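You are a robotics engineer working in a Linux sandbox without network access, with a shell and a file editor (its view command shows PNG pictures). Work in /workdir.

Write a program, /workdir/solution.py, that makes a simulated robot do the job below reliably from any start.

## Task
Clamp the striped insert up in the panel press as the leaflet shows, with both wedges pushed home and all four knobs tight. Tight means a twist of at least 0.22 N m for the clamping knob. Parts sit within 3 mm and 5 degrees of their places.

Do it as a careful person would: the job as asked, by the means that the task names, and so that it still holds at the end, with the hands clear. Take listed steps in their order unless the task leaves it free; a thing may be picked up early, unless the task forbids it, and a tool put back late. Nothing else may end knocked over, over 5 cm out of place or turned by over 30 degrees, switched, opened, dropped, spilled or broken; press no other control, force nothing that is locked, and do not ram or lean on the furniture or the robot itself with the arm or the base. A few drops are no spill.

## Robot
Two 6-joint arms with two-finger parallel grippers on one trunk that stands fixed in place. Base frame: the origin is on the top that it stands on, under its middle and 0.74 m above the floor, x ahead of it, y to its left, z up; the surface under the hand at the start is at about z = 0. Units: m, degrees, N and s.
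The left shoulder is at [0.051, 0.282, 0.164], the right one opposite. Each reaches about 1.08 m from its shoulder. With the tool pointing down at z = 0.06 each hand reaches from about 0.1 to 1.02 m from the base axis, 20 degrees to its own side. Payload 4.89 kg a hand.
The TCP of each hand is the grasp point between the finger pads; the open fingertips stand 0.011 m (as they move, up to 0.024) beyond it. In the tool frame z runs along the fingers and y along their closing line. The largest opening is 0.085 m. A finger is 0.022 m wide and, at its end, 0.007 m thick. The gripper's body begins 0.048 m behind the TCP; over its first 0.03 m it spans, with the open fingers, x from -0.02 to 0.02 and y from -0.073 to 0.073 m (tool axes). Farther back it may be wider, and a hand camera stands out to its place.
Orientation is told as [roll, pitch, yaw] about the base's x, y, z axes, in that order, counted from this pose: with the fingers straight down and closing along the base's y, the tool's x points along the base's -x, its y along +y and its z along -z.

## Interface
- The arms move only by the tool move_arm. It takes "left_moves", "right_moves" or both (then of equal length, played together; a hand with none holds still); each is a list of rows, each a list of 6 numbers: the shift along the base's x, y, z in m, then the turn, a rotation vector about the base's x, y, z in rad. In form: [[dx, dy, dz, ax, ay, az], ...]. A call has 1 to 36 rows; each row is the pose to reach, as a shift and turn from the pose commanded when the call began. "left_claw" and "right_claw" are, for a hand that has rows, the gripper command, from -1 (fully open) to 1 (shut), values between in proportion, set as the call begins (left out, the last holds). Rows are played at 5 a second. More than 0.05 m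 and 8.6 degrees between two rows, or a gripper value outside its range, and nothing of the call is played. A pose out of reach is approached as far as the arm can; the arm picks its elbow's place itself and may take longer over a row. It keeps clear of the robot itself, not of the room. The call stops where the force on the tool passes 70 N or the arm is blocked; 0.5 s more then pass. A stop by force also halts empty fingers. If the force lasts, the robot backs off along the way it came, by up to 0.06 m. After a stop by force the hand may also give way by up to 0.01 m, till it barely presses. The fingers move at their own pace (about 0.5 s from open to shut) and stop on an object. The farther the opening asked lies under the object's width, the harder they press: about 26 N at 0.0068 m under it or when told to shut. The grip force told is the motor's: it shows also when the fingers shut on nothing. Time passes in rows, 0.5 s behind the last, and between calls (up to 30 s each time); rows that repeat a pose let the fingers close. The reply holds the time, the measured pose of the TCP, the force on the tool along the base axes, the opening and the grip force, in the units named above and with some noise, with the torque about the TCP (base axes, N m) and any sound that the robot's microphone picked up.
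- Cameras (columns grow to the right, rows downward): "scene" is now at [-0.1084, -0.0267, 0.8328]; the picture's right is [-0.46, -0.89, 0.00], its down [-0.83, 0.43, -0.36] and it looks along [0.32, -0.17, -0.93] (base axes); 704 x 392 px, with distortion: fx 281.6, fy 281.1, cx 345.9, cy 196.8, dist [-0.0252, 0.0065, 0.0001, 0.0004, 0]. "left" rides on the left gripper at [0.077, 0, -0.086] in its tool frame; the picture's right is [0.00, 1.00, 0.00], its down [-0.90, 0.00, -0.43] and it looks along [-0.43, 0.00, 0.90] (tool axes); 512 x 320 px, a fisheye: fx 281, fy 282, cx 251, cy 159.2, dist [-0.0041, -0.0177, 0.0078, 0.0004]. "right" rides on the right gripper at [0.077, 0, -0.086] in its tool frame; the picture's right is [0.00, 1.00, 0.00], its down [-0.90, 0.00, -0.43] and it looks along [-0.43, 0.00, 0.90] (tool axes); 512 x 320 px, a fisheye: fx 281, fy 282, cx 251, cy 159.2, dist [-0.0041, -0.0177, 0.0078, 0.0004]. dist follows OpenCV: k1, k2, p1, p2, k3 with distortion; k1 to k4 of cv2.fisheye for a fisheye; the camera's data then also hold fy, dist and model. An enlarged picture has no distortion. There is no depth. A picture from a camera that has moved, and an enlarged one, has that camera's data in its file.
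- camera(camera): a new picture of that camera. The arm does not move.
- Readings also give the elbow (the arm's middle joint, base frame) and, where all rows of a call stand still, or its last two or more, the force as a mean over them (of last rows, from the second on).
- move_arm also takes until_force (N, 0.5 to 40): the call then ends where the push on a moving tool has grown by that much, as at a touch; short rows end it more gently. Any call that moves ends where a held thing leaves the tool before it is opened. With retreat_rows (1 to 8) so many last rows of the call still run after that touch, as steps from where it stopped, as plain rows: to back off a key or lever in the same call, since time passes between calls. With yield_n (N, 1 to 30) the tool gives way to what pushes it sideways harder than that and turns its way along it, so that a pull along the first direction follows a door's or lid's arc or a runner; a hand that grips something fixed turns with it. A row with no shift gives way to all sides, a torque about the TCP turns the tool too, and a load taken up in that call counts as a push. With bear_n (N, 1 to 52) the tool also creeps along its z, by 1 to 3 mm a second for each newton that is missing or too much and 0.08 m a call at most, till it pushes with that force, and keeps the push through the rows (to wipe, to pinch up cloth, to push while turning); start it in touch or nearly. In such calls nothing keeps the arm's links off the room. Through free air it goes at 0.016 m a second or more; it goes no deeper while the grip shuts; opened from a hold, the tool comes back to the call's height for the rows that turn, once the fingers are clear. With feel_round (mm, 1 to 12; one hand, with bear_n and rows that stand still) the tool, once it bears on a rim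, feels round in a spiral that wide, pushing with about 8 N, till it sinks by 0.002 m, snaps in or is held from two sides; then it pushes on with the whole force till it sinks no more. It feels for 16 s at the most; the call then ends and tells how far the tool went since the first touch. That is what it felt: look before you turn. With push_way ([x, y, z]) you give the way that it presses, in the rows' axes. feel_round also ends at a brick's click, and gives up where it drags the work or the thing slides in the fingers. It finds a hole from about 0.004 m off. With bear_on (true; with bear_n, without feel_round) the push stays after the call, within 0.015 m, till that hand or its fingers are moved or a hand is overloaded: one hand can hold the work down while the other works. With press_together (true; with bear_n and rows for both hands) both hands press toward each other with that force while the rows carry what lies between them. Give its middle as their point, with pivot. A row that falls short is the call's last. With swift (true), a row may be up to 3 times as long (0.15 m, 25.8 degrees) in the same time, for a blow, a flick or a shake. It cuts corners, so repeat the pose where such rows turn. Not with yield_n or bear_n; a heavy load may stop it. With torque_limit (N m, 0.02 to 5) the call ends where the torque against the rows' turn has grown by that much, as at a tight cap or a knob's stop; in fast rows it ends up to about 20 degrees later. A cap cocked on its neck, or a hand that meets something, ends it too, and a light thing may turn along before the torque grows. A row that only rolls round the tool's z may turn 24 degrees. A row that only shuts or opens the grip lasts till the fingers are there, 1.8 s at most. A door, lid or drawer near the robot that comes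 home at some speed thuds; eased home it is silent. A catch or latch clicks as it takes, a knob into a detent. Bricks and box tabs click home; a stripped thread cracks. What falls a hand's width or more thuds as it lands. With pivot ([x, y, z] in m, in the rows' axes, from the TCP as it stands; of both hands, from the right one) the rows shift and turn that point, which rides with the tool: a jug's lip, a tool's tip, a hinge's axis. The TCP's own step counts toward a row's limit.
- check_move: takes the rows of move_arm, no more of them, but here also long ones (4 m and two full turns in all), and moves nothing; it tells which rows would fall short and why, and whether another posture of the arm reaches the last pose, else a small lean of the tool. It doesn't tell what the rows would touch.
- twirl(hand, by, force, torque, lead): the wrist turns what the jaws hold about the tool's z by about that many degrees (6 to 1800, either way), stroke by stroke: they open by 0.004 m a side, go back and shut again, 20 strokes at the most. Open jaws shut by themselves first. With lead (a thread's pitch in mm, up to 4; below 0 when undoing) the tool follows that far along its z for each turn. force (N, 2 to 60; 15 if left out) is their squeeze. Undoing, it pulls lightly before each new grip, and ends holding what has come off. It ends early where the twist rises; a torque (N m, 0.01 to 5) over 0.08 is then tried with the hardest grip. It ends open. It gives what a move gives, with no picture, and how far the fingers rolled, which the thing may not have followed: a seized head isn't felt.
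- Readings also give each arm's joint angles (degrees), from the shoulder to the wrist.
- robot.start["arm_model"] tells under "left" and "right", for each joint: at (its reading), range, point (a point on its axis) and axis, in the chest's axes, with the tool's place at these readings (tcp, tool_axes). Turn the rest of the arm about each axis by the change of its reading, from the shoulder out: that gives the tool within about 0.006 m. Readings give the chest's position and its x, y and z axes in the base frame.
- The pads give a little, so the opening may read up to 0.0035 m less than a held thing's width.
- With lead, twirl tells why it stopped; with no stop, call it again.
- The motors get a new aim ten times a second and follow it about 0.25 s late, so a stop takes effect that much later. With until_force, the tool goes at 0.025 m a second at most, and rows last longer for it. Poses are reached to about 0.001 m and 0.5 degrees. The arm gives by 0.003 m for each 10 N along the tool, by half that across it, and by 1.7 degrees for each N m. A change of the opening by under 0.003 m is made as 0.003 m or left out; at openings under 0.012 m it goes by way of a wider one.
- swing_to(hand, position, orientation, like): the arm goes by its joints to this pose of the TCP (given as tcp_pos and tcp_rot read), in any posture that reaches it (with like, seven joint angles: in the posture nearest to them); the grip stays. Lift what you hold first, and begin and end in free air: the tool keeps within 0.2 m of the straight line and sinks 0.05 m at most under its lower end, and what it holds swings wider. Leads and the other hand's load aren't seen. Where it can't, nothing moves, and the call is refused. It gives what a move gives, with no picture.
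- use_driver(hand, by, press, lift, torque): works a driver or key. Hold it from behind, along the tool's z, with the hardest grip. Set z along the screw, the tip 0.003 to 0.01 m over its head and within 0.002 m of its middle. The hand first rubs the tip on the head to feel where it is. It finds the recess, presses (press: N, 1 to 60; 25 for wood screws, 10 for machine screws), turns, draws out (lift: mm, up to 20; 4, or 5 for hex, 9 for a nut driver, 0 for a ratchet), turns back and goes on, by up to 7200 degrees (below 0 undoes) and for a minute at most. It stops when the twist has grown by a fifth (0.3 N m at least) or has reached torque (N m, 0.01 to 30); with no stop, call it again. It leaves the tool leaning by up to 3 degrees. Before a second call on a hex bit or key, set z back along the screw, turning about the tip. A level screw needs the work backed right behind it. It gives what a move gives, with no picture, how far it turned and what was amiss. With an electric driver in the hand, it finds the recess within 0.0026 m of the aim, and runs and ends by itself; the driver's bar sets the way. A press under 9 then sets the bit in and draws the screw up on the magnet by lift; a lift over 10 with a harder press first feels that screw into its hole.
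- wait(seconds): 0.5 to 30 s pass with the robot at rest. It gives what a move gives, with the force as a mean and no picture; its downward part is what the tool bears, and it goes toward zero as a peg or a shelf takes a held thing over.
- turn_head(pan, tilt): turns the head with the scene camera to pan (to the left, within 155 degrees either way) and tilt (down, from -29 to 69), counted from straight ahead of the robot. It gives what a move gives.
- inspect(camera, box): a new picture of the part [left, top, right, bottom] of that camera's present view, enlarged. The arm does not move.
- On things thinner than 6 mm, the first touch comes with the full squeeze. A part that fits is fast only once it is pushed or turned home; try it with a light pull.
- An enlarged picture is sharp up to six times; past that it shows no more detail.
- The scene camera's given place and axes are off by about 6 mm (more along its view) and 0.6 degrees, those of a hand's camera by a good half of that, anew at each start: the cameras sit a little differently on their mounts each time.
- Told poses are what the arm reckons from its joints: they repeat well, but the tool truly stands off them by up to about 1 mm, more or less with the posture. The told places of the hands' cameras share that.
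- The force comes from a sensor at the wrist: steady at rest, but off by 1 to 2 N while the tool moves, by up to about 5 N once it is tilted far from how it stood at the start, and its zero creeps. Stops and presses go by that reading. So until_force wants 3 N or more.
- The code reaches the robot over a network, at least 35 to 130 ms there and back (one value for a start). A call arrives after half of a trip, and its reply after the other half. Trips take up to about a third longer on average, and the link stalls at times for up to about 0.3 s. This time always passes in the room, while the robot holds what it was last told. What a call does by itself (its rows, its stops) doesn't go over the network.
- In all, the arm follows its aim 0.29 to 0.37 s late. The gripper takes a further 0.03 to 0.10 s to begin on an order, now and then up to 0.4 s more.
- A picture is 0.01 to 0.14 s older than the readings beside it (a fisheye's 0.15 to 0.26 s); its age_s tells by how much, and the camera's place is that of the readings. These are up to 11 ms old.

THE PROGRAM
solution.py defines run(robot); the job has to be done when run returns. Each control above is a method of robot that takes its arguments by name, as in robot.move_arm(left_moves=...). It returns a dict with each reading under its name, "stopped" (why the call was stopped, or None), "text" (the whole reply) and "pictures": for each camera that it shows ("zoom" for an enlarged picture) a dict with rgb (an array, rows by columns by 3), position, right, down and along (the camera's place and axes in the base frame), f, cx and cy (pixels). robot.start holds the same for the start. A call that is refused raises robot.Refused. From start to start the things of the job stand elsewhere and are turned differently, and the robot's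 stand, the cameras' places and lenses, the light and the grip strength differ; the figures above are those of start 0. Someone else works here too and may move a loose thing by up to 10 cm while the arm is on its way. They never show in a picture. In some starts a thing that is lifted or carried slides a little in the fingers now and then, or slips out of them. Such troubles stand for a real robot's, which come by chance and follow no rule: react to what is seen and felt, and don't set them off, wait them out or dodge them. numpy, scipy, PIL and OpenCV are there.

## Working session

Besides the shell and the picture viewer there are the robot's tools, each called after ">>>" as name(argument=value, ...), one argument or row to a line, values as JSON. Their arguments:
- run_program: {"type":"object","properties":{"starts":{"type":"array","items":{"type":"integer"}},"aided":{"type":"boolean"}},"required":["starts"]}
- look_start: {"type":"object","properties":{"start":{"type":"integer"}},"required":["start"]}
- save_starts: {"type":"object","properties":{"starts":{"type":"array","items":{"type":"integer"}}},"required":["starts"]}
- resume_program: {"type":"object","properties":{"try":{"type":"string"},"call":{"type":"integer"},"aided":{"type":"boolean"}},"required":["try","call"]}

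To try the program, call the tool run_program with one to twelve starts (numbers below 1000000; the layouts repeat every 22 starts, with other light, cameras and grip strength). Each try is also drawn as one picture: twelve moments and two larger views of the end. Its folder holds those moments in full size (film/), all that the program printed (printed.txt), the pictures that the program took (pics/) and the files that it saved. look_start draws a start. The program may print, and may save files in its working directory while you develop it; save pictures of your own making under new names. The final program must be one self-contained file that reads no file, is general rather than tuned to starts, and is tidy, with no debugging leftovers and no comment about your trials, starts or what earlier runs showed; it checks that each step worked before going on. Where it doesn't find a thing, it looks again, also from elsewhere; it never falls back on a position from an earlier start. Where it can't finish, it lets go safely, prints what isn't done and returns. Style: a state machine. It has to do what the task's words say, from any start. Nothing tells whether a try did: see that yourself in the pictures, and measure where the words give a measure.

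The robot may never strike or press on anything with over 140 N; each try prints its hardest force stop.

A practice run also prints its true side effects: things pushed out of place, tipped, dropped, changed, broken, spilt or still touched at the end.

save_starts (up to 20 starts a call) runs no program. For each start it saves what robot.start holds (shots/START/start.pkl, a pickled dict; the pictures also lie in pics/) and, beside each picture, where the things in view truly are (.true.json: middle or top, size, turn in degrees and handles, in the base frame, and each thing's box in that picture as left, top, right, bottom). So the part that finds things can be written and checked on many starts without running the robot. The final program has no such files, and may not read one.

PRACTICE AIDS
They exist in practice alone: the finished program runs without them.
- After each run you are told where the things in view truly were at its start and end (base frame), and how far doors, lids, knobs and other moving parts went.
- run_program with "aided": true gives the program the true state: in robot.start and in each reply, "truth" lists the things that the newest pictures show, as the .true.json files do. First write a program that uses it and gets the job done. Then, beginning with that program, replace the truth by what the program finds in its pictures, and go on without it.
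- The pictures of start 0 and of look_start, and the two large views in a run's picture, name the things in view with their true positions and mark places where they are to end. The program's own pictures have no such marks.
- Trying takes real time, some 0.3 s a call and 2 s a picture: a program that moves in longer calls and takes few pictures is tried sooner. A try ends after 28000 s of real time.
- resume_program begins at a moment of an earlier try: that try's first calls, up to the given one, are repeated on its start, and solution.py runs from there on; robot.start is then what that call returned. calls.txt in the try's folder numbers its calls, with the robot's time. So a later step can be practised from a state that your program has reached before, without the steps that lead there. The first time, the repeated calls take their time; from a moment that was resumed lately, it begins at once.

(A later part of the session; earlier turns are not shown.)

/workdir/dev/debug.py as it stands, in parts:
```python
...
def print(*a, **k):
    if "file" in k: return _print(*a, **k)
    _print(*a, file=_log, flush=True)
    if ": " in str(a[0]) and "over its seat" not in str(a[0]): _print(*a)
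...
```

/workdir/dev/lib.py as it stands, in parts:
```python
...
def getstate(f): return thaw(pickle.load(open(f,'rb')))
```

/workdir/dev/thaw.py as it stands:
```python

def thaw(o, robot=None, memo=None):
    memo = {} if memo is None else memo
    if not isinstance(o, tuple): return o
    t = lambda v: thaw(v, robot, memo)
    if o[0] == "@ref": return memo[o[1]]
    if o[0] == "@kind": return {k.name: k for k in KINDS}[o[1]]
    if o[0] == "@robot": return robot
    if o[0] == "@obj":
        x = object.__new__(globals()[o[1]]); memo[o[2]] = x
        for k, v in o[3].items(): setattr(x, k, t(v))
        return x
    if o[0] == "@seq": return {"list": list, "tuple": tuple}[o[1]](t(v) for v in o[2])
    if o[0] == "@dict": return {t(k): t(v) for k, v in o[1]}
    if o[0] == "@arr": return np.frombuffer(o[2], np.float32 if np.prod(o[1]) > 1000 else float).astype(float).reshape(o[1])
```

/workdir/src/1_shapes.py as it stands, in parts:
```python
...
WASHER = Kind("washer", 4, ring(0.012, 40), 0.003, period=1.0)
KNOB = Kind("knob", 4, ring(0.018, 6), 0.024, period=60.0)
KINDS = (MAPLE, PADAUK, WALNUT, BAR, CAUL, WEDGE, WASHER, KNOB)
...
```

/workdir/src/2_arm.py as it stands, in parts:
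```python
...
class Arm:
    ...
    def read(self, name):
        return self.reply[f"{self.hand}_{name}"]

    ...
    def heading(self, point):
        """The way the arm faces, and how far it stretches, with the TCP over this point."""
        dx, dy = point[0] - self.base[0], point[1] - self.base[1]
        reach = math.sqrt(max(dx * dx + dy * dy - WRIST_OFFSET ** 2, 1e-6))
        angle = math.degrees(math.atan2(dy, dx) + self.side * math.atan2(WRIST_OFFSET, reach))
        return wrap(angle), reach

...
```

```bash
cd /workdir && cat src/6_job.py
```

```text
# ---------------------------------------------------------------- the job

WEDGE_HOME = 0.0665
LEAD = 0.00125
RUN_DOWN = 1500.0
TIGHT = 0.4
PATIENCE = 7


@dataclass(eq=False)
class Step:
    """A part's place in the press, and where it is set down before it is pushed there."""
    home: Part
    landing: np.ndarray


def leaflet_steps():
    steps, edge = [], FENCE_X
    for kind in (MAPLE, WALNUT, PADAUK, WALNUT, MAPLE, BAR):
        home = np.array([edge - kind.width / 2, 0.0, 90.0])
        steps.append(Step(Part(kind, home, PLATE_TOP), home - [0.0088 if kind is BAR else 0.018, 0, 0]))
        edge -= kind.width
    for side in (-1, 1):
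        home = np.array([edge - 0.0076, side * WEDGE_HOME, side * 94.09])
        steps.append(Step(Part(WEDGE, home, PLATE_TOP), home + [-0.0022, side * 0.031, 0]))
    caul_z = PLATE_TOP + MAPLE.height
    seats = [Part(CAUL, np.array([0.0, y, 0.0]), caul_z) for y in (-STUD_Y, STUD_Y)]
    for kind, z in ((WASHER, caul_z + CAUL.height), (KNOB, caul_z + CAUL.height + WASHER.height)):
        seats += [Part(kind, np.array([*stud, 0.0]), z) for stud in STUDS]
    return steps + [Step(seat, seat.frame) for seat in seats]


class Job(Cell):
    """The state machine. Each state is a method that returns the next one."""

    def __init__(self, robot):
        super().__init__(robot)
        self.steps = leaflet_steps()
        self.slack_knobs = [step.home for step in self.steps if step.home.kind is KNOB]
        self.slack_knobs.sort(key=lambda knob: (knob.frame[1], -knob.frame[0]))
        self.surveyed = False
        self.part = None
        self.way = None
        self.placed = None
        self.lost_at = None
        self.blocked = []
        self.troubles = 0
        self.repeats = 0

    def run(self, state):
        while state is not None:
            try:
                state = state()
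            except (Trouble, self.robot.Refused) as trouble:
                print(f"{state.__name__}: {trouble}")
                self.troubles += 1
                state = self.recover if self.troubles < PATIENCE else self.give_up

    @property
    def step(self):
        return self.steps[0]

    @property
    def kind(self):
        return self.step.home.kind

    @property
    def due(self):
        """The steps that may come next: like parts in like places are taken in any order."""
        return list(itertools.takewhile(lambda step: step.home.kind is self.kind, self.steps))

    @property
    def wanted(self):
        return [step.home.kind for step in self.steps]

    @property
    def at_hand(self):
        """The loose parts of the kind that is due."""
        return [part for part in self.loose if part.kind is self.kind]

    @property
    def height_to_pass(self):
        """How far over its seat the present part clears what it has to go into."""
        top = STUD_TOP if self.kind in (CAUL, WASHER, KNOB) else PLATE_TOP + MAPLE.height
        return top - self.step.home.z

    def landings(self, step, load, press):
        """The poses of the hand that bring this load to a step's landing."""
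        period = 15.0 if load.kind.tint is None else load.kind.period
        return [pose_at(compose(compose(press, step.landing + [0, 0, turn]), inverse(load.frame)), step.home.z - load.z)
                for turn in np.arange(0, 360, period)]

    # -- finding and taking a part

    def survey(self):
        """Find the press, calibrate the hands' cameras on it, and map the bench."""
        self.gaze = GAZES[self.troubles % len(GAZES)]
        views = self.overview()
        seen = find_press(views)
        if seen is None:
            raise Trouble("the press isn't in sight")
        self.press, self.scene_press = seen.frame, seen
        levelled = [view.within(np.zeros(3), seen.state[2]) for view in views]
        self.map_fixtures(levelled, seen.frame)
        for arm in self.arms:
            self.calibrate(arm)
        self.map_fixtures(levelled, seen.frame)
        self.map_parts(views, seen, self.wanted)
        self.map_rail()
        self.surveyed, self.troubles = True, 0
        return self.approach

    def ways_to_take(self, parts):
        """Grips on these parts, and drags too where no grip is an easy one."""
        ways = [grip for part in parts for grip in grips_on(part, self.room(part))]
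        if not ways or (min(way.cost for way in ways) > 2.5 and self.repeats < 2):
            ways += [drag for part in parts for drag in drags_for(part, self.room(part))]
        for way, pose in itertools.product(ways, self.blocked):
            way.cost += 3.0 * (np.linalg.norm(way.pose[:2] - pose[:2]) < 0.005 and abs(wrap(way.pose[3] - pose[3])) < 8)
        return ways

    def placing_effort(self, arm, way):
        if way.load is None:
            return 1.5
        return min(5.0, *(self.effort(arm, pose) for step in self.due
                          for pose in self.landings(step, way.load, self.press)))

    def approach(self):
        """Bring a hand over the easiest part of the kind that is due, and look at it."""
        if not self.steps:
            return self.tighten
        if not self.at_hand:
            return self.search
        way = self.reach(self.ways_to_take(self.at_hand), 0.085, self.placing_effort)
        if way is None:
            raise Trouble(f"no hand can get at a {self.kind.name}")
        self.lost_at = way.part.frame[:2]
        self.part = self.locate(way.part)
        if self.part is None:
            raise Trouble(f"the {self.kind.name} isn't where it was seen")
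        return self.close_in

    def close_in(self):
        """Set the hand just over the part."""
        self.way = self.reach(self.ways_to_take([self.part]), 0.03, self.placing_effort)
        if self.way is None:
            raise Trouble(f"there is no room to take the {self.kind.name}")
        return self.pick if self.way.shift is None else self.draw_clear

    def pick(self):
        part, grip = self.part, self.way
        spare = part.body.top - 0.005 - (grip.pose[2] - tip_length(part.kind.width))
        if self.lower(grip.pose[2]) > max(0.001, spare):
            self.blocked.append(grip.pose)
            raise Trouble(f"the fingers met something beside the {part.kind.name}")
        self.grip(0.0)
        if not self.holding(part.kind):
            raise Trouble(f"the fingers didn't shut on the {part.kind.name}")
        self.load = Part(part.kind, grip.load.frame, part.z - self.arm.position[2])
        self.loose.remove(part)
        self.shift(self.height(self.arm.aim[2] + 0.02), step=0.007, hold=1)
        self.measure_load(0.008)
        self.repeats = 0
        return self.carry

    def draw_clear(self):
        """Draw a part that is hemmed in a little way along the bench, with fingertips on its top."""
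        part, drag = self.part, self.way
        self.repeats += 1
        if self.repeats > 5 or self.lower(drag.pose[2] - 0.002, step=0.003) > 0.0055:
            self.blocked.append(drag.pose)
            raise Trouble(f"the {part.kind.name} can't be drawn clear")
        self.arm.line(self.arm.aim + [*drag.shift, 0, 0], step=0.002, bear_n=8.0)
        self.rise()
        part.frame = part.frame + [*drag.shift, 0]
        return self.approach

    # -- putting it in its place

    def carry(self):
        """Take the load over its landing; a knob so that the wrist has its whole roll ahead."""
        arm, room, options = self.arm, self.room(), []
        boxes = hand_boxes(arm.width + 0.006)
        for step in self.due:
            poses = self.landings(step, self.load, self.press)
            if self.kind is KNOB:
                poses = [np.array([*poses[0][:3], sweep(arm, poses[0], room)[0]])]
            options += [(self.effort(arm, pose) + abs(arm.unwound(pose)[3] - arm.aim[3]) / 200
                         + np.linalg.norm(pose[:2] - arm.aim[:2])
                         - 200 * room.clearance(pose + [0, 0, 0.012, 0], boxes), step, pose) for pose in poses]
        for _, step, pose in sorted(options, key=lambda option: option[0])[:10]:
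            path = self.route(pose + [0, 0, self.height_to_pass + 0.012, 0], pose)
            if path:
                self.steps.insert(0, self.steps.pop(self.steps.index(step)))
                self.travel(path)
                return self.seat
        raise Trouble(f"this hand can't take the {self.kind.name} to its place")

    def line_up(self, slack, above):
        """Look, and bring the load this far over its landing; the hand's pose at the landing."""
        arm = self.arm
        press = self.press_in(self.measure_load(slack))
        poses = self.landings(self.step, self.load, press)
        pose = arm.unwound(min(poses, key=lambda p: abs(wrap(p[3] - arm.aim[3]))))
        if self.kind.tint is None:
            over_stud = (*compose(press, self.step.landing)[:2], arm.aim[3])
            pose = pose_at(compose(over_stud, (*-self.load.frame[:2], 0)), pose[2])
        elif self.kind.length == BAR.length:
            pose = pose_at(compose(level(pose), (-0.0003, 0.0, 0.0)), pose[2])
        self.shift(pose + [0, 0, above, 0], hold=2)
        return pose

    def wiggle(self, pose, offsets):
        """Slide the load about on what it has met, bearing lightly, and go down again."""
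        arm = self.arm
        z = arm.position[2] - 0.0015
        arm.follow([pose_at(compose(level(pose), (x, y, 0.0)), z) for x, y in offsets], step=0.001, until_force=20.0)
        arm.line(pose_at(level(pose), z))
        self.lower(pose[2], step=0.003)

    def seat(self):
        """Lower the load into its place. A washer is let go just over the caul, which a push there would tip."""
        arm, kind = self.arm, self.kind
        above = self.height_to_pass + 0.004
        self.line_up(0.006, above + 0.002)
        pose = self.line_up(0.0015, above)
        pose[:2] += np.clip(arm.aim[:2] - arm.position[:2], -0.0006, 0.0006)
        highest = pose[2] + {BAR: 0.0055, WASHER: 0.007, KNOB: 0.0105}.get(kind, 0.0025)
        pose[2] += 0.004 if kind in (WASHER, KNOB) else -0.002
        arm.line(pose, step=0.003, until_force=6.0)
        for radius in (0.0015, 0.0025):
            if arm.position[2] > highest:
                lengthwise = [(0, 0), (radius + 0.001, 0), (-radius - 0.001, 0)]
                self.wiggle(pose, lengthwise if kind.length == BAR.length else ring(radius, 8))
        if arm.position[2] > highest:
            raise Trouble(f"the {kind.name} doesn't go down")
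        return self.start_thread if kind is KNOB else self.let_go

    def note_placed(self):
        self.placed = Part(self.kind, self.step.landing.copy(), self.step.home.z)
        self.seated.append(self.placed)
        self.load, self.repeats = None, 0

    def let_go(self):
        self.grip(self.arm.width + (0.004 if self.kind is BAR else 0.0055))
        self.note_placed()
        self.rise()
        if self.kind.length == BAR.length:
            return self.push_up
        return self.drive_wedge if self.kind is WEDGE else self.check

    def set_fingers_down(self, x, y):
        """Set the shut fingers just over the plate at this spot of the press; their pose in its frame."""
        poses = [np.array([x, y, PLATE_TOP + 0.0035 + tip_length(0.0), yaw]) for yaw in (90.0, -90.0)]
        room, boxes = self.room().between(TALL), hand_boxes(0.0)
        grips = [Grip(pose, 0.0, -200 * room.clearance(pose, boxes)) for pose in map(self.on_press, poses)]
        grip = self.reach(grips, 0.02)
        if grip is None:
            raise Trouble(f"no hand can get behind the {self.kind.name}")
        pose = poses[grip is grips[1]]
        self.arm.line(self.on_press(pose), step=0.004, until_force=6.0)
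        if self.arm.position[2] > pose[2] + 0.002:
            raise Trouble(f"the fingers met something behind the {self.kind.name}")
        return pose

    def push_up(self):
        """Push the stave or bar against what is there before it."""
        part, home = self.placed, self.step.home
        pose = self.set_fingers_down(part.frame[0] - part.kind.width / 2 - 0.018, 0.0)
        pose[0] = home.frame[0] - part.kind.width / 2 - 0.0125
        self.arm.line(self.on_press(pose + [0.003, 0, 0, 0]), step=0.003, until_force=15.0)
        part.frame = home.frame.copy()
        self.shift(self.on_press(pose - [0.005, 0, 0, 0]))
        self.rise()
        return self.check

    def drive_wedge(self):
        """Push the wedge along the bar to its place: by its thick end, or back by its thin one."""
        wedge, home = self.placed, self.step.home
        out = math.copysign(1.0, wedge.frame[1] - home.frame[1])
        reach = out * (WEDGE.length / 2 + 0.011)
        pose = self.set_fingers_down(-0.082 if out * home.frame[1] > 0 else -0.088, wedge.frame[1] + reach + out * 0.006)
        arm, pose[1] = self.arm, home.frame[1] + reach
        if arm.line(self.on_press(pose + [0, out * 0.002, 0, 0]), step=0.002, until_force=10.0):
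            lag = np.clip(to_local(self.press, arm.position[:2])[1] - pose[1] - out * 0.002, -0.001, 0.001)
            arm.line(self.on_press(pose - [0, lag, 0, 0]), step=0.001, until_force=10.0)
        wedge.frame = np.array([home.frame[0], to_local(self.press, arm.position[:2])[1] - reach, home.frame[2]])
        self.shift(self.on_press(pose + [0, wedge.frame[1] - home.frame[1] + out * 0.005, 0, 0]))
        self.rise()
        return self.check

    def check(self):
        """Look whether the part sits in its place, and push it again if it doesn't."""
        part, home = self.placed, self.step.home
        seen = self.inspect_seat(part)
        if seen is None and self.hover(part.placed(self.press).frame, 0.16):
            seen = self.inspect_seat(part, 0.006)
        if seen is None:
            print(f"check: the {part.kind.name} doesn't show")
        else:
            part.frame = seen.frame
            off = seen.frame - home.frame
            self.repeats += 1
            if part.kind is WEDGE and not -0.0012 < off[1] * np.sign(home.frame[1]) < 0.0015 and self.repeats < 4:
                return self.drive_wedge
            if part.kind.length == BAR.length and off[0] < -0.0018 and self.repeats < 3:
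                return self.push_up
        self.steps.pop(0)
        self.placed, self.lost_at, self.troubles, self.repeats = None, None, 0, 0
        return self.approach

    # -- the knobs

    def start_thread(self):
        """Turn the knob a little on its stud; a light pull tells whether it has caught the thread."""
        arm = self.arm
        lowest = sweep(arm, arm.aim, self.room())[1]
        arm.send([self.height(arm.position[2] - 0.001)] * 2)
        arm.screw(np.clip(arm.aim[3] - lowest, 5.0, 60.0), 8.0, LEAD, torque_limit=0.2)
        pose = self.height(arm.position[2])
        arm.send([pose + [0, 0, 0.002, 0]] * 3)
        if arm.position[2] - pose[2] < 0.001:
            arm.send([pose])
            self.note_placed()
            return self.run_down
        self.repeats += 1
        if self.repeats % 3 == 0:
            raise Trouble("the knob doesn't catch the thread")
        self.rise(0.012, 0.0)
        return self.carry

    def wind(self, most, rate, torque):
        """Screw the knob in the fingers down in strokes, to this torque; how far it turned."""
        arm, turned = self.arm, 0.0
        highest, lowest = sweep(arm, arm.aim, self.room())
        while turned < most - 1:
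            if arm.aim[3] - lowest < 5:
                self.grip(KNOB_OPENING)
                if not arm.screw(arm.aim[3] - highest, 23.0):
                    raise Trouble(f"the hand was stopped: {arm.reply['stopped']}")
                self.grip(0.0)
            if not self.holding(KNOB):
                raise Trouble("the fingers didn't shut on the knob")
            before = arm.aim[3]
            went_on = arm.screw(min(before - lowest, most - turned, 36 * rate), rate, LEAD, torque_limit=torque)
            turned += before - arm.aim[3]
            if not went_on:
                if "torque" not in (arm.reply["stopped"] or ""):
                    raise Trouble(f"the hand was stopped: {arm.reply['stopped']}")
                break
        self.grip(KNOB_OPENING)
        self.rise(0.0, 0.125)
        return turned

    def run_down(self):
        """Run the knob down to just over its washer: tightened alone, it would tip the caul."""
        self.wind(RUN_DOWN - 60, 23.0, 0.2)
        return self.check

    def tighten(self):
        """Tighten the knobs in turn. One is done when, at a later visit, it hardly gives any more."""
        if not self.slack_knobs:
            return self.finish
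        knob, room = self.slack_knobs[0], self.room()
        for arm in sorted(self.arms, key=lambda arm: arm is not self.arm):
            pose = pose_at(compose(arm.press, knob.frame), knob.body.top - 0.011 + tip_length(KNOB.width))
            pose[3] = sweep(arm, pose, room)[0]
            if self.reach([Grip(pose, KNOB_OPENING)], 0.03, lambda other, _: 0.0 if other is arm else np.inf):
                break
        else:
            raise Trouble("no hand can get at a knob")
        if self.lower(pose[2]) > 0.003:
            raise Trouble("the fingers met something beside the knob")
        self.grip(0.0)
        turned = self.wind(2400.0, 9.0, TIGHT)
        if turned > 2390:
            raise Trouble("a knob turns without getting tight")
        self.slack_knobs.pop(0)
        self.repeats += 1
        if turned > 30 and self.repeats < 20:
            self.slack_knobs.append(knob)
        return self.tighten

    def finish(self):
        for arm in self.arms:
            self.park(arm)
        return self.report

    def report(self):
        undone = [f"a {kind.name} isn't in place" for kind in self.wanted]
        undone += [f"{len(self.slack_knobs)} knobs aren't tight"] if self.slack_knobs else []
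        print("Not done: " + "; ".join(undone) if undone else "Done: the insert is clamped up in the press.")
        return None

    # -- when something goes wrong

    def recover(self):
        """Get the hand up and find out what it holds."""
        arm = self.arm
        arm.wait()
        arm.resync()
        if self.load is not None and self.holding(self.load.kind):
            self.rise(0.02, 0.0)
            return self.put_aside
        if self.load is not None:
            self.load, self.lost_at = None, arm.aim[:2].copy()
        if self.part in self.loose:
            self.loose.remove(self.part)
        if arm.read("grasp_force") > 5 and arm.width > 0.002:
            self.grip(min(arm.width + 0.007, FULL_OPENING))
        self.rise(0.0)
        if not self.surveyed:
            return self.survey
        if not self.steps:
            return self.tighten
        return self.search if self.placed is None else self.check

    def set_down(self):
        """Lower the load till it rests on something, and let go of it."""
        arm, load = self.arm, self.load
        self.lower(-load.z - 0.01, step=0.003)
        self.grip(arm.width + 0.012)
        self.loose.append(Part(load.kind, compose(level(arm.pose), load.frame), 0.0, 1.0))
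        self.load = None
        self.rise()

    def put_aside(self):
        """Set the load down on a free spot of the bench, to take it anew."""
        arm, load, room = self.arm, self.load, self.room()
        boxes = np.vstack([hand_boxes(arm.width + 0.014), part_box(load)])
        poses = [self.on_press((x, y, -load.z, wrap(arm.aim[3] - self.press[2]) + turn)) for turn in (0, 90, -90)
                 for x in np.arange(-0.26, 0.25, 0.03) for y in np.arange(-0.36, 0.37, 0.03)]
        costs = [min(3.0, max(self.effort(other, pose) for other in self.arms)) + self.effort(arm, pose)
                 + 2 * np.linalg.norm(pose[:2] - arm.aim[:2]) - 150 * room.clearance(pose, boxes, 0.03) for pose in poses]
        for index in np.argsort(costs)[:8]:
            pose = poses[index]
            path = self.route(pose + [0, 0, 0.035, 0], pose) if room.clearance(pose, boxes) > 0.006 else None
            if path:
                self.travel(path)
                self.set_down()
                return self.approach if self.troubles < PATIENCE else self.finish
        raise Trouble(f"there is no room to set the {load.kind.name} down")

    def search(self):
        """Find a missing part again: near where it was, in a new overview, then all over the bench."""
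        kind = self.kind
        if self.lost_at is not None:
            self.scan(kind, self.lost_at, self.wanted)
        if self.troubles > 1 or len(self.at_hand) < self.wanted.count(kind):
            views = self.overview()
            seen = fit_edges(views, PRESS_EDGES, self.scene_press.state, [0.001, 0.001, 0.001, 0.2, 0, 0],
                             self.bodies()[len(PRESS_BODY):])
            self.map_parts(views, seen, self.wanted)
        for spot in itertools.product((-0.25, 0.0, 0.22), (-0.42, -0.22, 0.0, 0.22, 0.42)):
            if not self.at_hand:
                self.scan(kind, to_world(self.press, spot), self.wanted)
        if not self.at_hand:
            self.troubles += 2
            raise Trouble(f"no {kind.name} is in sight")
        return self.approach

    def give_up(self):
        """Put down what is held and clear the hands, as far as that can be done."""
        excess = self.troubles - PATIENCE
        if excess > 4:
            return self.report
        self.arm.wait()
        if self.load is None or not self.holding(self.load.kind):
            self.load = None
            self.grip(min(self.arm.width + 0.007, FULL_OPENING))
        elif excess < 2:
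            return self.put_aside
        else:
            self.set_down()
        return self.finish


def run(robot):
    job = Job(robot)
    job.run(job.survey)
```

```bash
cd /workdir && cat dev/debug.py dev/lib.py dev/ev.py dev/t_ways.py dev/t_room.py resume.py build.sh; nproc; free -g
```

```text
# ---- development only: logging
import pickle, time, traceback
np.set_printoptions(precision=4, suppress=True, linewidth=170)
_log = open("log.txt", "w")
def log(*a):
    print(*a, file=_log, flush=True)
_print = print
def print(*a, **k):
    if "file" in k: return _print(*a, **k)
    _print(*a, file=_log, flush=True)
    if ": " in str(a[0]) and "over its seat" not in str(a[0]): _print(*a)
_fit = fit_edges
def fit_edges(views, edges, state, spread, *a, **k):
    f = _fit(views, edges, state, spread, *a, **k)
    import sys
    who = sys._getframe(1).f_code.co_name
    if who != "refine":
        log("   fit", who, "d", np.round((f.state - np.array(state)) * [1e3, 1e3, 1e3, 1, 1, 1], 2), "sup", round(f.support, 2), f.count, *([np.round(f.mount * [1e3, 1e3, 1e3, 1, 1, 1], 2)] if k.get("mount_spread") else []))
    return f
CALLS = [0]
class Counted:
    def __init__(self, robot): self._r = robot
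    def __getattr__(self, name):
        v = getattr(self._r, name)
        if name in ("start", "Refused"): return v
        def call(*a, **k):
            CALLS[0] += 1
            r = v(*a, **k)
            if name == "check_move":
                bad = [r[x] for x in r if "short" in x]
                if bad: log("   #", CALLS[0], "check", str(bad)[:90])
            elif name == "inspect": log("   #", CALLS[0], "inspect", k)
            elif name in ("twirl",) or "feel_round" in k: log("   #", CALLS[0], name, {x: y for x, y in k.items() if "moves" not in x}, {x: y for x, y in r.items() if not x.startswith(("left_", "right_", "chest", "head", "text", "pictures", "truth"))})
            return r
        return call
_send = Arm.send
def send(self, path, opening=None, **o):
    ok = _send(self, path, opening, **o)
    log("   #", CALLS[0], self.hand[0], len(path), np.round(path[-1], 4), "" if opening is None else round(opening, 4), o or "", "err", np.round((self.position - path[-1][:3]) * 1e3, 1), self.read("tcp_rot")[:2], "F", self.force, "w", self.width, (self.reply["stopped"] or "")[:150], *[(x, y) for x, y in self.reply.items() if "sound" in x or "heard" in x])
    return ok
Arm.send = send
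_look = Arm.look
def look(self, points):
    v = _look(self, points)
    w = copy.copy(v); w.logs = None; w.rgb = v.rgb.astype(np.uint8); w.cover = [(p.outline, p.foot, p.top) for p in v.cover]
    j = JOB[0]
    pickle.dump(dict(view=vars(w), pose=self.pose, width=self.width, press=j.press, load=None if j.load is None else (j.load.kind.name, j.load.frame, j.load.z),
                     seated=[(p.kind.name, p.frame, p.z) for p in j.seated], loose=[(p.kind.name, p.frame, p.z) for p in j.loose]), open(f"look_{CALLS[0]}.pkl", "wb"))
    return v
Arm.look = look
JOB = [None]
_init = Job.__init__
def init(self, robot):
    JOB[0] = self; _init(self, robot)
Job.__init__ = init
def freeze(o, memo=None):
    memo = {} if memo is None else memo
    if id(o) in memo: return ("@ref", memo[id(o)][0])
    if isinstance(o, Kind): return ("@kind", o.name)
    if isinstance(o, Counted): return ("@robot",)
    if type(o).__name__ in ("Job", "Arm", "Part", "Prism", "Step", "Grip", "Room", "Fit", "Load"):
        memo[id(o)] = (len(memo), o)
        return ("@obj", type(o).__name__, memo[id(o)][0], {k: freeze(v, memo) for k, v in vars(o).items()})
    if isinstance(o, (list, tuple)): return ("@seq", type(o).__name__, [freeze(v, memo) for v in o])
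    if isinstance(o, dict): return ("@dict", [(freeze(k, memo), freeze(np.zeros((*v.shape[:2], 0)) if k == "rgb" else v, memo)) for k, v in o.items() if k not in ("pictures", "text", "truth")])
    if isinstance(o, np.ndarray): return ("@arr", o.shape, o.astype(np.float32 if o.size > 1000 else float).tobytes())
    if isinstance(o, np.generic): return o.item()
    if callable(o): return None
    return o
def _wrap(name):
    f = getattr(Job, name)
    def g(self):
        log("==", name, self.steps[0].home.kind.name if self.steps else "", "call", CALLS[0], "t", round(self.arm.reply["t"]), "cpu", round(time.process_time()))
        with open(f"state_{CALLS[0]}_{name}.pkl", "wb") as fh: pickle.dump(freeze(self), fh)
        return f(self)
    g.__name__ = name
    setattr(Job, name, g)
for _n, _f in list(vars(Job).items()):
    if hasattr(_f, '__code__') and _f.__code__.co_argcount == 1 and _n not in ("run", "note_placed", "set_down"): _wrap(_n)
_run = run
def run(robot):
    try: _run(Counted(robot))
    except Exception:
        log(traceback.format_exc()); raise
_wind = Job.wind
def wind(self, *a):
    t = _wind(self, *a); log("   wound", round(t)); return t
Job.wind = wind
import glob,sys,time
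sys.path.insert(0,'/workdir/dev');sys.path.insert(0,'/workdir')
from u import load,truth,rect,tri,onz
from PIL import Image
exec(''.join(open(f).read() for f in sorted(glob.glob('/workdir/src/*.py'))))
np.set_printoptions(precision=4,suppress=True,linewidth=170)
def draw(view,edges,state,im=None,col=(0,255,0)):
    if im is None: im=view.rgb.astype(np.uint8).copy()
    for a in view.project(posed(state,edges.points[~edges.lower])):
        if abs(a).max()<2000: cv2.circle(im,(int(round(a[0])),int(round(a[1]))),0,col,-1)
    return im
import pickle
KN={k.name:k for k in KINDS}
def getlook(f):
    L=pickle.load(open(f,'rb')); v=View.__new__(View); v.__dict__.update(L['view'])
    v.rgb=v.rgb.astype(np.float32); v.logs=np.log(cv2.GaussianBlur(v.rgb,(0,0),0.7)+20); v.cover=[Prism(*c) for c in v.cover]
    L['view']=v
    if L['load']: L['load']=Part(KN[L['load'][0]],*L['load'][1:])
    for k in ('seated','loose'): L[k]=[Part(KN[p[0]],*p[1:]) for p in L[k]]
    return L
def draw2(view,edges,state,im=None,col=(0,255,0)):
    if im is None: im=view.rgb.astype(np.uint8).copy()
    P=posed(state,edges.points); n=posed(state,edges.points+edges.normals)-P
    k=view.shows(P)&(~edges.lower|(((view.eye-P)*n).sum(1)>.003))
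    for a in view.project(P[k]): cv2.circle(im,(int(round(a[0])),int(round(a[1]))),1,col,-1)
    return im
exec(open('/workdir/dev/thaw.py').read())
def getstate(f): return thaw(pickle.load(open(f,'rb')))
# python3 dev/ev.py RUN START [before] [after] [pattern]: the log around each trouble
import sys,re
run,st=sys.argv[1:3]; b=int(sys.argv[3]) if len(sys.argv)>3 else 6; a=int(sys.argv[4]) if len(sys.argv)>4 else 0
pat=sys.argv[5] if len(sys.argv)>5 else ''
L=open(f'/workdir/runs/{run}_start{st}/log.txt').read().splitlines()
seen=set()
def short(l):
    l=re.sub(r'; the commanded pose.*','',l); l=re.sub(r'\s+',' ',l); l=l.replace("the force on the tool changed by as much as was asked","F").replace("{'until_force': ","{uf ").replace("'camera': ","").replace("'box': ","")
    return l[:170]
for i,l in enumerate(L):
    if re.match(r'[a-z_]+: ',l) and re.search(pat,l) and (l not in seen or pat):
        seen.add(l); print('-----',st); print('\n'.join(short(x) for x in L[max(0,i-b):i+1+a]))
exec(open('/workdir/dev/t_room.py').read().split("if __name__")[0])
job=getstate(sys.argv[1]); job.repeats=0; job.blocked=[]
t=time.time(); ways=job.ways_to_take(job.at_hand); print(time.time()-t, len(ways))
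ways.sort(key=lambda w:w.cost)
for w in ways[:6]: print(w.pose,w.opening,round(w.cost,2),w.shift)
plot_room(job,'/tmp/room.png',ways[0].part.frame[:2]-[.05,0],poses=[(ways[0].pose,ways[0].opening)])
import sys; sys.path.insert(0,'/workdir/dev')
exec(open('/workdir/dev/lib.py').read())
def plot_room(job, name, centre, half=0.2, poses=(), px=700):
    im=np.full((px,px,3),255,np.uint8)
    def P(p): p=np.asarray(p)[...,:2]; return np.rint(np.stack([(centre[1]-p[...,1]),(centre[0]-p[...,0])],-1)/(2*half)*px+px/2).astype(np.int32)
    pts=job.room().points
    for p in pts[np.argsort(pts[:,2])]:
        c=cv2.applyColorMap(np.uint8([[min(255,p[2]*1000)]]),cv2.COLORMAP_JET)[0,0][::-1]
        cv2.circle(im,tuple(P(p).tolist()),1,c.tolist(),-1)
    for pose,op in poses:
        for row in hand_boxes(op):
            for f in (np.array,mirrored): cv2.polylines(im,[P(to_world(level(pose),f(box(*row[:4]))))],True,(0,0,0),1)
    Image.fromarray(im).save(name)
if __name__=='__main__':
    job=getstate(sys.argv[1]); print(job.press,[ (p.kind.name,p.frame) for p in job.loose if p.kind is WEDGE])
    w=max((p for p in job.loose if p.kind is WEDGE),key=lambda p:p.frame[0])
    plot_room(job,'/tmp/room.png',w.frame[:2]-[.05,0])
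# python3 resume.py runs/X/state_N_name.pkl [extra.py]: builds a solution.py that goes on from that state
import sys,os,base64,zlib,re
f=sys.argv[1]; n,name=re.search(r'state_(\d+)_(\w+)\.pkl',f).groups()
blob=base64.b64encode(zlib.compress(open(f,'rb').read())).decode()
open('/tmp/res.py','w').write(open('/workdir/dev/thaw.py').read()+f"""
import base64, zlib
CALLS[0] = {n}
def _run(robot):
    job = thaw(pickle.loads(zlib.decompress(base64.b64decode('{blob}'))), robot); JOB[0] = job
    if 'experiment' in globals(): return experiment(job)
    job.run(getattr(job, '{name}'))
""")
os.system('/workdir/build.sh /workdir/dev/debug.py /tmp/res.py '+' '.join(sys.argv[2:]))
print('resume at call',n)
#!/bin/bash
# ./build.sh [extra files]: concatenates src/*.py and extras into solution.py
cd /workdir; cat src/*.py "$@" > solution.py; python3 -c "import ast;ast.parse(open('/workdir/solution.py').read())"
2
               total        used        free      shared  buff/cache   available
Mem:               3           0           3           0           0           3
Swap:              0           0           0
```

```bash
cd /workdir && sed -i 's/KNOB = Kind("knob", 4, ring(0.018, 6)/KNOB = Kind("knob", 4, ring(0.018, 12)/' src/1_shapes.py && cp -r src src_v17 && python3 dev/ev.py 017 11 14 6 "aside" | head -70
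```

```text
----- 11
 # 130 check ["row 25 (row 25: the arm would meet the robot's body; short by 0.012 m and 0.0 degrees; n
 # 131 check ["row 25 (row 25: the arm would meet the robot's body; short by 0.012 m and 0.0 degrees; n
 # 132 check ["row 25 (row 25: the arm would meet the robot's body; short by 0.012 m and 0.0 degrees; n
 # 133 check ["row 25 (row 25: the arm would meet the robot's body; short by 0.011 m and 0.0 degrees; n
 # 134 check ["row 25 (row 25: the arm would meet the robot's body; short by 0.011 m and 0.0 degrees; n
 # 135 check ["row 25 (row 25: the arm would meet the robot's body; short by 0.011 m and 0.0 degrees; n
 # 136 r 36 [ 0.3521 -0.7399 0.38 -65.6068] err [-0.3 -0. -0.2] [0.2, 0.0] F [-0.2 -0.7 0.1] w 0.0 
 # 137 r 20 [ -0.3171 -0.6997 0.38 -160. ] err [-0.3 0.9 0. ] [0.4, 0.1] F [-0.4 -0.8 -0.5] w 0.0 
 # 138 l 34 [ 0.4311 0.2556 0.38 -4.6844] err [ 0.4 -1. -0.8] [0.0, 0.1] F [0.6 0.5 0.3] w 0.0851 
 # 139 l 2 [ 0.3923 0.1923 0.38 -15. ] err [-0.1 -0.4 -0.6] [0.1, 0.1] F [0.8 0.5 0.3] w 0.0851 
 # 141 l 25 [ 0.2953 -0.3981 0.1124 -87.0559] 0.048 err [-0.2 -0.9 -0.5] [0.2, 0.4] F [0.2 0.1 0.4] w 0.0484 
 # 142 inspect {'left', [103, 0, 397, 269]}
== close_in padauk stave call 142 t 253 cpu 42
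 # 143 l 36 [ 0.4174 0.655 0.38 51.5474] err [ -122.4 -1052.9 -108.5] [-0.1, -0.5] F [-0.1 0. 0.4] w 0.0484 
close_in: the left arm was stopped on its way aside
== recover padauk stave call 143 t 255 cpu 43
 # 145 l 2 [ 0.2953 -0.3975 0.2717 -87.2 ] err [0. 1. 0.] [0.4, -0.1] F [0.5 0.1 0.3] w 0.0484 
== search padauk stave call 145 t 257 cpu 43
 # 146 l 36 [ 0.3244 0.7649 0.38 70.4179] err [ -29.2 -1161. -107.7] [0.4, -0.1] F [0.6 0.1 0.2] w 0.0484 
search: the left arm was stopped on its way aside
== recover padauk stave call 146 t 258 cpu 43
----- 11
 # 135 check ["row 25 (row 25: the arm would meet the robot's body; short by 0.011 m and 0.0 degrees; n
 # 136 r 36 [ 0.3521 -0.7399 0.38 -65.6068] err [-0.3 -0. -0.2] [0.2, 0.0] F [-0.2 -0.7 0.1] w 0.0 
 # 137 r 20 [ -0.3171 -0.6997 0.38 -160. ] err [-0.3 0.9 0. ] [0.4, 0.1] F [-0.4 -0.8 -0.5] w 0.0 
 # 138 l 34 [ 0.4311 0.2556 0.38 -4.6844] err [ 0.4 -1. -0.8] [0.0, 0.1] F [0.6 0.5 0.3] w 0.0851 
 # 139 l 2 [ 0.3923 0.1923 0.38 -15. ] err [-0.1 -0.4 -0.6] [0.1, 0.1] F [0.8 0.5 0.3] w 0.0851 
 # 141 l 25 [ 0.2953 -0.3981 0.1124 -87.0559] 0.048 err [-0.2 -0.9 -0.5] [0.2, 0.4] F [0.2 0.1 0.4] w 0.0484 
 # 142 inspect {'left', [103, 0, 397, 269]}
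== close_in padauk stave call 142 t 253 cpu 42
 # 143 l 36 [ 0.4174 0.655 0.38 51.5474] err [ -122.4 -1052.9 -108.5] [-0.1, -0.5] F [-0.1 0. 0.4] w 0.0484 
close_in: the left arm was stopped on its way aside
== recover padauk stave call 143 t 255 cpu 43
 # 145 l 2 [ 0.2953 -0.3975 0.2717 -87.2 ] err [0. 1. 0.] [0.4, -0.1] F [0.5 0.1 0.3] w 0.0484 
== search padauk stave call 145 t 257 cpu 43
 # 146 l 36 [ 0.3244 0.7649 0.38 70.4179] err [ -29.2 -1161. -107.7] [0.4, -0.1] F [0.6 0.1 0.2] w 0.0484 
search: the left arm was stopped on its way aside
== recover padauk stave call 146 t 258 cpu 43
 # 148 l 2 [ 0.2952 -0.3961 0.2724 -87.2 ] err [0. 0.9 0.1] [-0.1, 0.0] F [ 0.5 -0.1 0.3] w 0.0484 
== search padauk stave call 148 t 261 cpu 43
 # 149 l 36 [ 0.3242 0.7651 0.38 70.4602] err [ -29.2 -1160.2 -105.1] [-0.1, -0.2] F [0.4 0. 0.3] w 0.0484 
search: the left arm was stopped on its way aside
== recover padauk stave call 149 t 262 cpu 43
----- 11
 # 141 l 25 [ 0.2953 -0.3981 0.1124 -87.0559] 0.048 err [-0.2 -0.9 -0.5] [0.2, 0.4] F [0.2 0.1 0.4] w 0.0484 
 # 142 inspect {'left', [103, 0, 397, 269]}
== close_in padauk stave call 142 t 253 cpu 42
 # 143 l 36 [ 0.4174 0.655 0.38 51.5474] err [ -122.4 -1052.9 -108.5] [-0.1, -0.5] F [-0.1 0. 0.4] w 0.0484 
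close_in: the left arm was stopped on its way aside
== recover padauk stave call 143 t 255 cpu 43
 # 145 l 2 [ 0.2953 -0.3975 0.2717 -87.2 ] err [0. 1. 0.] [0.4, -0.1] F [0.5 0.1 0.3] w 0.0484 
== search padauk stave call 145 t 257 cpu 43
 # 146 l 36 [ 0.3244 0.7649 0.38 70.4179] err [ -29.2 -1161. -107.7] [0.4, -0.1] F [0.6 0.1 0.2] w 0.0484 
search: the left arm was stopped on its way aside
== recover padauk stave call 146 t 258 cpu 43
 # 148 l 2 [ 0.2952 -0.3961 0.2724 -87.2 ] err [0. 0.9 0.1] [-0.1, 0.0] F [ 0.5 -0.1 0.3] w 0.0484 
== search padauk stave call 148 t 261 cpu 43
 # 149 l 36 [ 0.3242 0.7651 0.38 70.4602] err [ -29.2 -1160.2 -105.1] [-0.1, -0.2] F [0.4 0. 0.3] w 0.0484 
search: the left arm was stopped on its way aside
== recover padauk stave call 149 t 262 cpu 43
 # 151 l 2 [ 0.295 -0.3951 0.2749 -87.2 ] err [0. 0. 0.] [-0.1, -0.2] F [ 0.4 -0.1 0.1] w 0.0484 
== search padauk stave call 151 t 264 cpu 43
 # 152 l 36 [ 0.3234 0.7658 0.38 70.5944] err [ -29.4 -1159.6 -102. ] [-0.1, -0.2] F [ 0.6 0.1 -0.3] w 0.0484 
search: the left arm was stopped on its way aside
== recover padauk stave call 152 t 265 cpu 43
----- 11
== recover padauk stave call 143 t 255 cpu 43
 # 145 l 2 [ 0.2953 -0.3975 0.2717 -87.2 ] err [0. 1. 0.] [0.4, -0.1] F [0.5 0.1 0.3] w 0.0484 
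== search padauk stave call 145 t 257 cpu 43
```

```bash
cd /workdir && ls runs/017_start1 | grep state | sort -t_ -k2 -n | tail -30 | tr '\n' ' '; python3 dev/ev.py 017 1 10 4 | head -80
```

```text
state_236_approach.pkl state_239_close_in.pkl state_241_pick.pkl state_245_carry.pkl state_247_seat.pkl state_252_let_go.pkl state_254_drive_wedge.pkl state_261_check.pkl state_262_approach.pkl state_296_recover.pkl state_298_approach.pkl state_298_search.pkl state_328_recover.pkl state_330_search.pkl state_337_approach.pkl state_342_recover.pkl state_344_search.pkl state_354_approach.pkl state_420_recover.pkl state_422_search.pkl state_436_approach.pkl state_502_recover.pkl state_504_search.pkl state_518_approach.pkl state_584_recover.pkl state_586_search.pkl state_600_approach.pkl state_666_give_up.pkl state_668_finish.pkl state_670_report.pkl ----- 1
 fit fit_held d [ 0.03 0. -0.11 0.03 -0.05 0. ] sup 0.86 44
 fit press_in d [-0.04 0.01 0. -0.01 0. 0. ] sup 0.81 88
 # 91 l 3 [ 0.3232 -0.0449 0.0719 -90.0575] err [0.3 0.5 0.4] [0.0, -0.1] F [-0.1 0.3 -0.9] w 0.0141 
 # 92 l 7 [ 0.3228 -0.0454 0.0519 -90.0575] {uf 6.0} err [ 1. -0.2 5. ] [0.0, -0.5] F [-0.5 0. 0.3] w 0.0141 stopped in row 7 (left hand): F
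 # 93 l 10 [ 0.3228 -0.0429 0.0554 -90.0575] {uf 20.0} err [-0.2 -0.3 1.1] [-0.3, 0.5] F [ 0. -1.3 2.2] w 0.0141 
 # 94 l 1 [ 0.3228 -0.0454 0.0554 -90.0575] err [0.2 0.8 1.3] [-0.3, 0.6] F [-0.6 0.9 2.1] w 0.0141 
 # 95 l 2 [ 0.3228 -0.0454 0.0519 -90.0575] {uf 6.0} err [0.1 0.8 4.8] [-0.3, 0.5] F [-0.3 0.1 0.1] w 0.0141 stopped in row 2 (left hand): F
 # 96 l 13 [ 0.3228 -0.0419 0.0552 -90.0575] {uf 20.0} err [ 0.1 -1.5 1.3] [0.2, 0.3] F [-0.6 -2.2 3.4] w 0.0141 
 # 97 l 1 [ 0.3228 -0.0454 0.0552 -90.0575] err [-0.5 0.6 1.5] [0.1, 0.2] F [-1.1 4.2 3. ] w 0.0141 
 # 98 l 2 [ 0.3228 -0.0454 0.0519 -90.0575] {uf 6.0} err [-0.5 0.3 4.9] [0.2, 0.1] F [-0.3 -0.2 0. ] w 0.0141 stopped in row 2 (left hand): F
seat: the walnut strip doesn't go down
== recover walnut strip call 98 t 226 cpu 40
 # 100 l 3 [ 0.3222 -0.0457 0.0766 -90.2 ] err [-0.2 -0.3 0.3] [-0.2, -0.1] F [-0.4 0.4 -1.1] w 0.0141 
== put_aside walnut strip call 100 t 228 cpu 40
 # 102 l 36 [ 0.0742 -0.1301 0.0649 -180.2 ] err [-0.2 -0.4 0.5] [0.1, 0.0] F [ 0.5 0.2 -0.6] w 0.0141 
----- 1
 # 287 check ["row 25 (row 25: the arm would meet the robot's body; short by 0.05 m and 0.0 degrees; no
 # 288 check ["row 25 (row 25: the arm would meet the robot's body; short by 0.041 m and 0.0 degrees; n
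 # 289 check ["row 26 (row 26: the arm would meet the robot's body; short by 0.041 m and 0.0 degrees; n
 # 290 check ["row 26 (row 26: the arm would meet the robot's body; short by 0.041 m and 0.0 degrees; n
 # 291 check ["row 26, 27, 28 (row 26: the arm would meet the robot's body; short by 0.005 m and 0.0 de
 # 292 check ["row 27, 28 (row 27: the arm would meet the robot's body; short by 0.005 m and 0.0 degree
 # 293 check ["row 27, 28 (row 27: the arm would meet the robot's body; short by 0.005 m and 1.0 degree
 # 294 check ["row 25 (row 25: the arm would meet the robot's body; short by 0.05 m and 0.0 degrees; no
 # 295 check ["row 25 (row 25: the arm would meet the robot's body; short by 0.05 m and 0.0 degrees; no
 # 296 check ["row 25 (row 25: the arm would meet the robot's body; short by 0.05 m and 0.0 degrees; no
approach: no hand can get at a wedge
== recover wedge call 296 t 516 cpu 51
 # 298 l 2 [ 0.3922 0.1924 0.3802 -14.9 ] err [0. 0. 0.] [-0.1, -0.1] F [ 0.1 0.5 -0.4] w 0.0 
== search wedge call 298 t 524 cpu 51
== approach wedge call 298 t 524 cpu 51
----- 1
 # 334 inspect {'scene', [110, 91, 360, 229]}
 # 335 inspect {'scene', [110, 216, 360, 354]}
 # 336 inspect {'scene', [340, 91, 590, 229]}
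 # 337 inspect {'scene', [340, 216, 590, 354]}
 fit search d [-0.07 -0.1 -0.12 -0.02 0. 0. ] sup 0.92 884
== approach wedge call 337 t 542 cpu 78
 # 338 r 34 [ 0.4313 -0.2554 0.38 4.6844] err [ 0.3 -0.8 0.2] [0.2, 0.1] F [-0.3 -0.1 0.2] w 0.0 
 # 339 r 2 [ 0.3925 -0.1921 0.38 15. ] err [ 0.8 -0.6 0. ] [0.0, 0.1] F [-0.5 -0.5 0.4] w 0.0 
 # 341 r 21 [ 0.628 -0.5156 0.1082 -30. ] 0.085 err [ 0.4 -0.8 0.1] [0.3, 0.1] F [-0.2 0. 0.7] w 0.0853 
 # 342 inspect {'right', [217, 46, 399, 222]}
approach: the wedge isn't where it was seen
== recover wedge call 342 t 584 cpu 79
 # 344 r 2 [ 0.6284 -0.5164 0.115 -29.9 ] err [-0.3 0.3 -0.1] [-0.1, -0.1] F [-0.4 -0.4 -0.4] w 0.0853 
== search wedge call 344 t 587 cpu 79
 # 346 r 26 [ 0.5898 -0.497 0.24 -135. ] 0.085 err [-0.2 0.4 0.1] [-0.1, 0.1] F [-0.4 -0.3 0.3] w 0.0853 
```

```bash
cd /workdir && cat runs/017_start11/calls.txt | sed -n 140,146p | cut -c1-600; ls runs/017_start11 | grep -v "state_\|look_"; python3 - <<'E'
import sys; sys.path.insert(0,'dev')
exec(open('dev/lib.py').read())
j=getstate('runs/017_start11/state_143_recover.pkl')
for a in j.arms:
    print(a.hand,a.base,{k:v for k,v in a.reply.items() if k.startswith(a.hand) or k in('stopped',) or 'short' in k})
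print(j.arms[0].reply.keys())
j=getstate('runs/017_start11/state_142_close_in.pkl')
a=j.arms[0]; print(a.reply['left_joint angles'],a.reply['left_elbow'],a.heading(a.aim),a.aim, j.arms[1].reply['right_joint angles'],j.arms[1].reply['right_elbow'])
E
sed -n 1,200p runs/017_start11/log.txt | grep -n "check\|==" | sed -n 1,200p | tail -32 | cut -c1-200
```

```text
140 246.9 s check_move
141 252.8 s move_arm
142 252.9 s inspect
143 254.9 s move_arm
144 256.1 s wait
145 257.4 s move_arm
146 258.4 s move_arm
calls.txt
film
film.png
log.txt
pics
printed.txt
solution.py
left [0.0599 0.4201] {'stopped': None, 'left_tcp_pos': [0.295, -0.3979, 0.2715], 'left_tcp_rot': [-0.1, -0.5, -87.2], 'left_wrist_force': [-0.1, 0.0, 0.4], 'left_wrist_torque': [0.0, -0.02, -0.01], 'left_width': 0.0484, 'left_grasp_force': 0.0, 'left_joint angles': [64.8, 63.2, 0.0, 3.1, 66.7, 89.7, -22.4], 'left_elbow': [0.215, 0.074, 0.356], 'left hand out of reach, approached as far as the arm can': 'row 4 (row 4: joint 3 at its end (1 is at the shoulder); short by 0.019 m and 0.0 degrees)', "left joints allow a turn about the tool's z of": [150.0, -190.0]}
right [ 0.0599 -0.4199] {'stopped': None, 'right_tcp_pos': [-0.3174, -0.6988, 0.38], 'right_tcp_rot': [0.4, 0.1, -160.1], 'right_wrist_force': [-0.4, -0.8, -0.5], 'right_wrist_torque': [0.1, -0.05, 0.0], 'right_width': 0.0, 'right_grasp_force': 21.3, 'right_joint angles': [-160.4, -5.5, 0.0, 90.4, 84.8, 89.6, -0.3], 'right_elbow': [0.1008, -0.4129, 0.587], "right joints allow a turn about the tool's z of": [170.0, -170.0]}
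dict_keys(['stopped', 't', 'left_tcp_pos', 'left_tcp_rot', 'left_wrist_force', 'left_wrist_torque', 'left_width', 'left_grasp_force', 'left_joint angles', 'left_elbow', 'left hand out of reach, approached as far as the arm can', 'right_tcp_pos', 'right_tcp_rot', 'right_wrist_force', 'right_wrist_torque', 'right_width', 'right_grasp_force', 'right_joint angles', 'right_elbow', "left joints allow a turn about the tool's z of", 'chest position', 'chest axes', 'head pan, tilt'])
[65.0, 56.2, 0.0, 40.4, 96.4, 90.3, -22.2] [0.2029, 0.097, 0.4] (-64.93213272335933, 0.8415983899699429) [  0.2951  -0.399    0.1119 -87.2   ] [-160.4, -5.5, 0.0, 90.4, 84.8, 89.6, -0.3] [0.1008, -0.4129, 0.587]
141:   # 119 check ["row 22 (row 22: the arm would meet the robot's body; short by 0.015 m and 0.0 degrees; n
142:   # 120 check ["row 22 (row 22: the arm would meet the robot's body; short by 0.015 m and 0.0 degrees; n
143:   # 121 check ["row 21 (row 21: the arm would meet the robot's body; short by 0.013 m and 0.0 degrees; n
144:   # 122 check ["row 21 (row 21: the arm would meet the robot's body; short by 0.013 m and 0.0 degrees; n
145:   # 123 check ["row 21 (row 21: the arm would meet the robot's body; short by 0.013 m and 0.0 degrees; n
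146:   # 124 check ["row 24 (row 24: the arm would meet the robot's body; short by 0.013 m and 0.0 degrees; n
147:   # 125 check ["row 25 (row 25: the arm would meet the robot's body; short by 0.013 m and 0.0 degrees; n
148:   # 126 check ["row 25 (row 25: the arm would meet the robot's body; short by 0.013 m and 0.0 degrees; n
149:   # 127 check ["row 25 (row 25: the arm would meet the robot's body; short by 0.013 m and 0.0 degrees; n
150:   # 128 check ["row 25 (row 25: the arm would meet the robot's body; short by 0.013 m and 0.0 degrees; n
151:   # 129 check ["row 25 (row 25: the arm would meet the robot's body; short by 0.013 m and 0.0 degrees; n
152:   # 130 check ["row 25 (row 25: the arm would meet the robot's body; short by 0.012 m and 0.0 degrees; n
153:   # 131 check ["row 25 (row 25: the arm would meet the robot's body; short by 0.012 m and 0.0 degrees; n
154:   # 132 check ["row 25 (row 25: the arm would meet the robot's body; short by 0.012 m and 0.0 degrees; n
155:   # 133 check ["row 25 (row 25: the arm would meet the robot's body; short by 0.011 m and 0.0 degrees; n
156:   # 134 check ["row 25 (row 25: the arm would meet the robot's body; short by 0.011 m and 0.0 degrees; n
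157:   # 135 check ["row 25 (row 25: the arm would meet the robot's body; short by 0.011 m and 0.0 degrees; n
164:== close_in padauk stave call 142 t 253 cpu 42
167:== recover padauk stave call 143 t 255 cpu 43
169:== search padauk stave call 145 t 257 cpu 43
172:== recover padauk stave call 146 t 258 cpu 43
174:== search padauk stave call 148 t 261 cpu 43
177:== recover padauk stave call 149 t 262 cpu 43
179:== search padauk stave call 151 t 264 cpu 43
182:== recover padauk stave call 152 t 265 cpu 43
184:== search padauk stave call 154 t 268 cpu 43
187:== recover padauk stave call 155 t 268 cpu 43
189:== search padauk stave call 157 t 271 cpu 43
192:== recover padauk stave call 158 t 272 cpu 43
194:== search padauk stave call 160 t 275 cpu 43
197:== give_up padauk stave call 161 t 276 cpu 43
199:== finish padauk stave call 163 t 278 cpu 43
```

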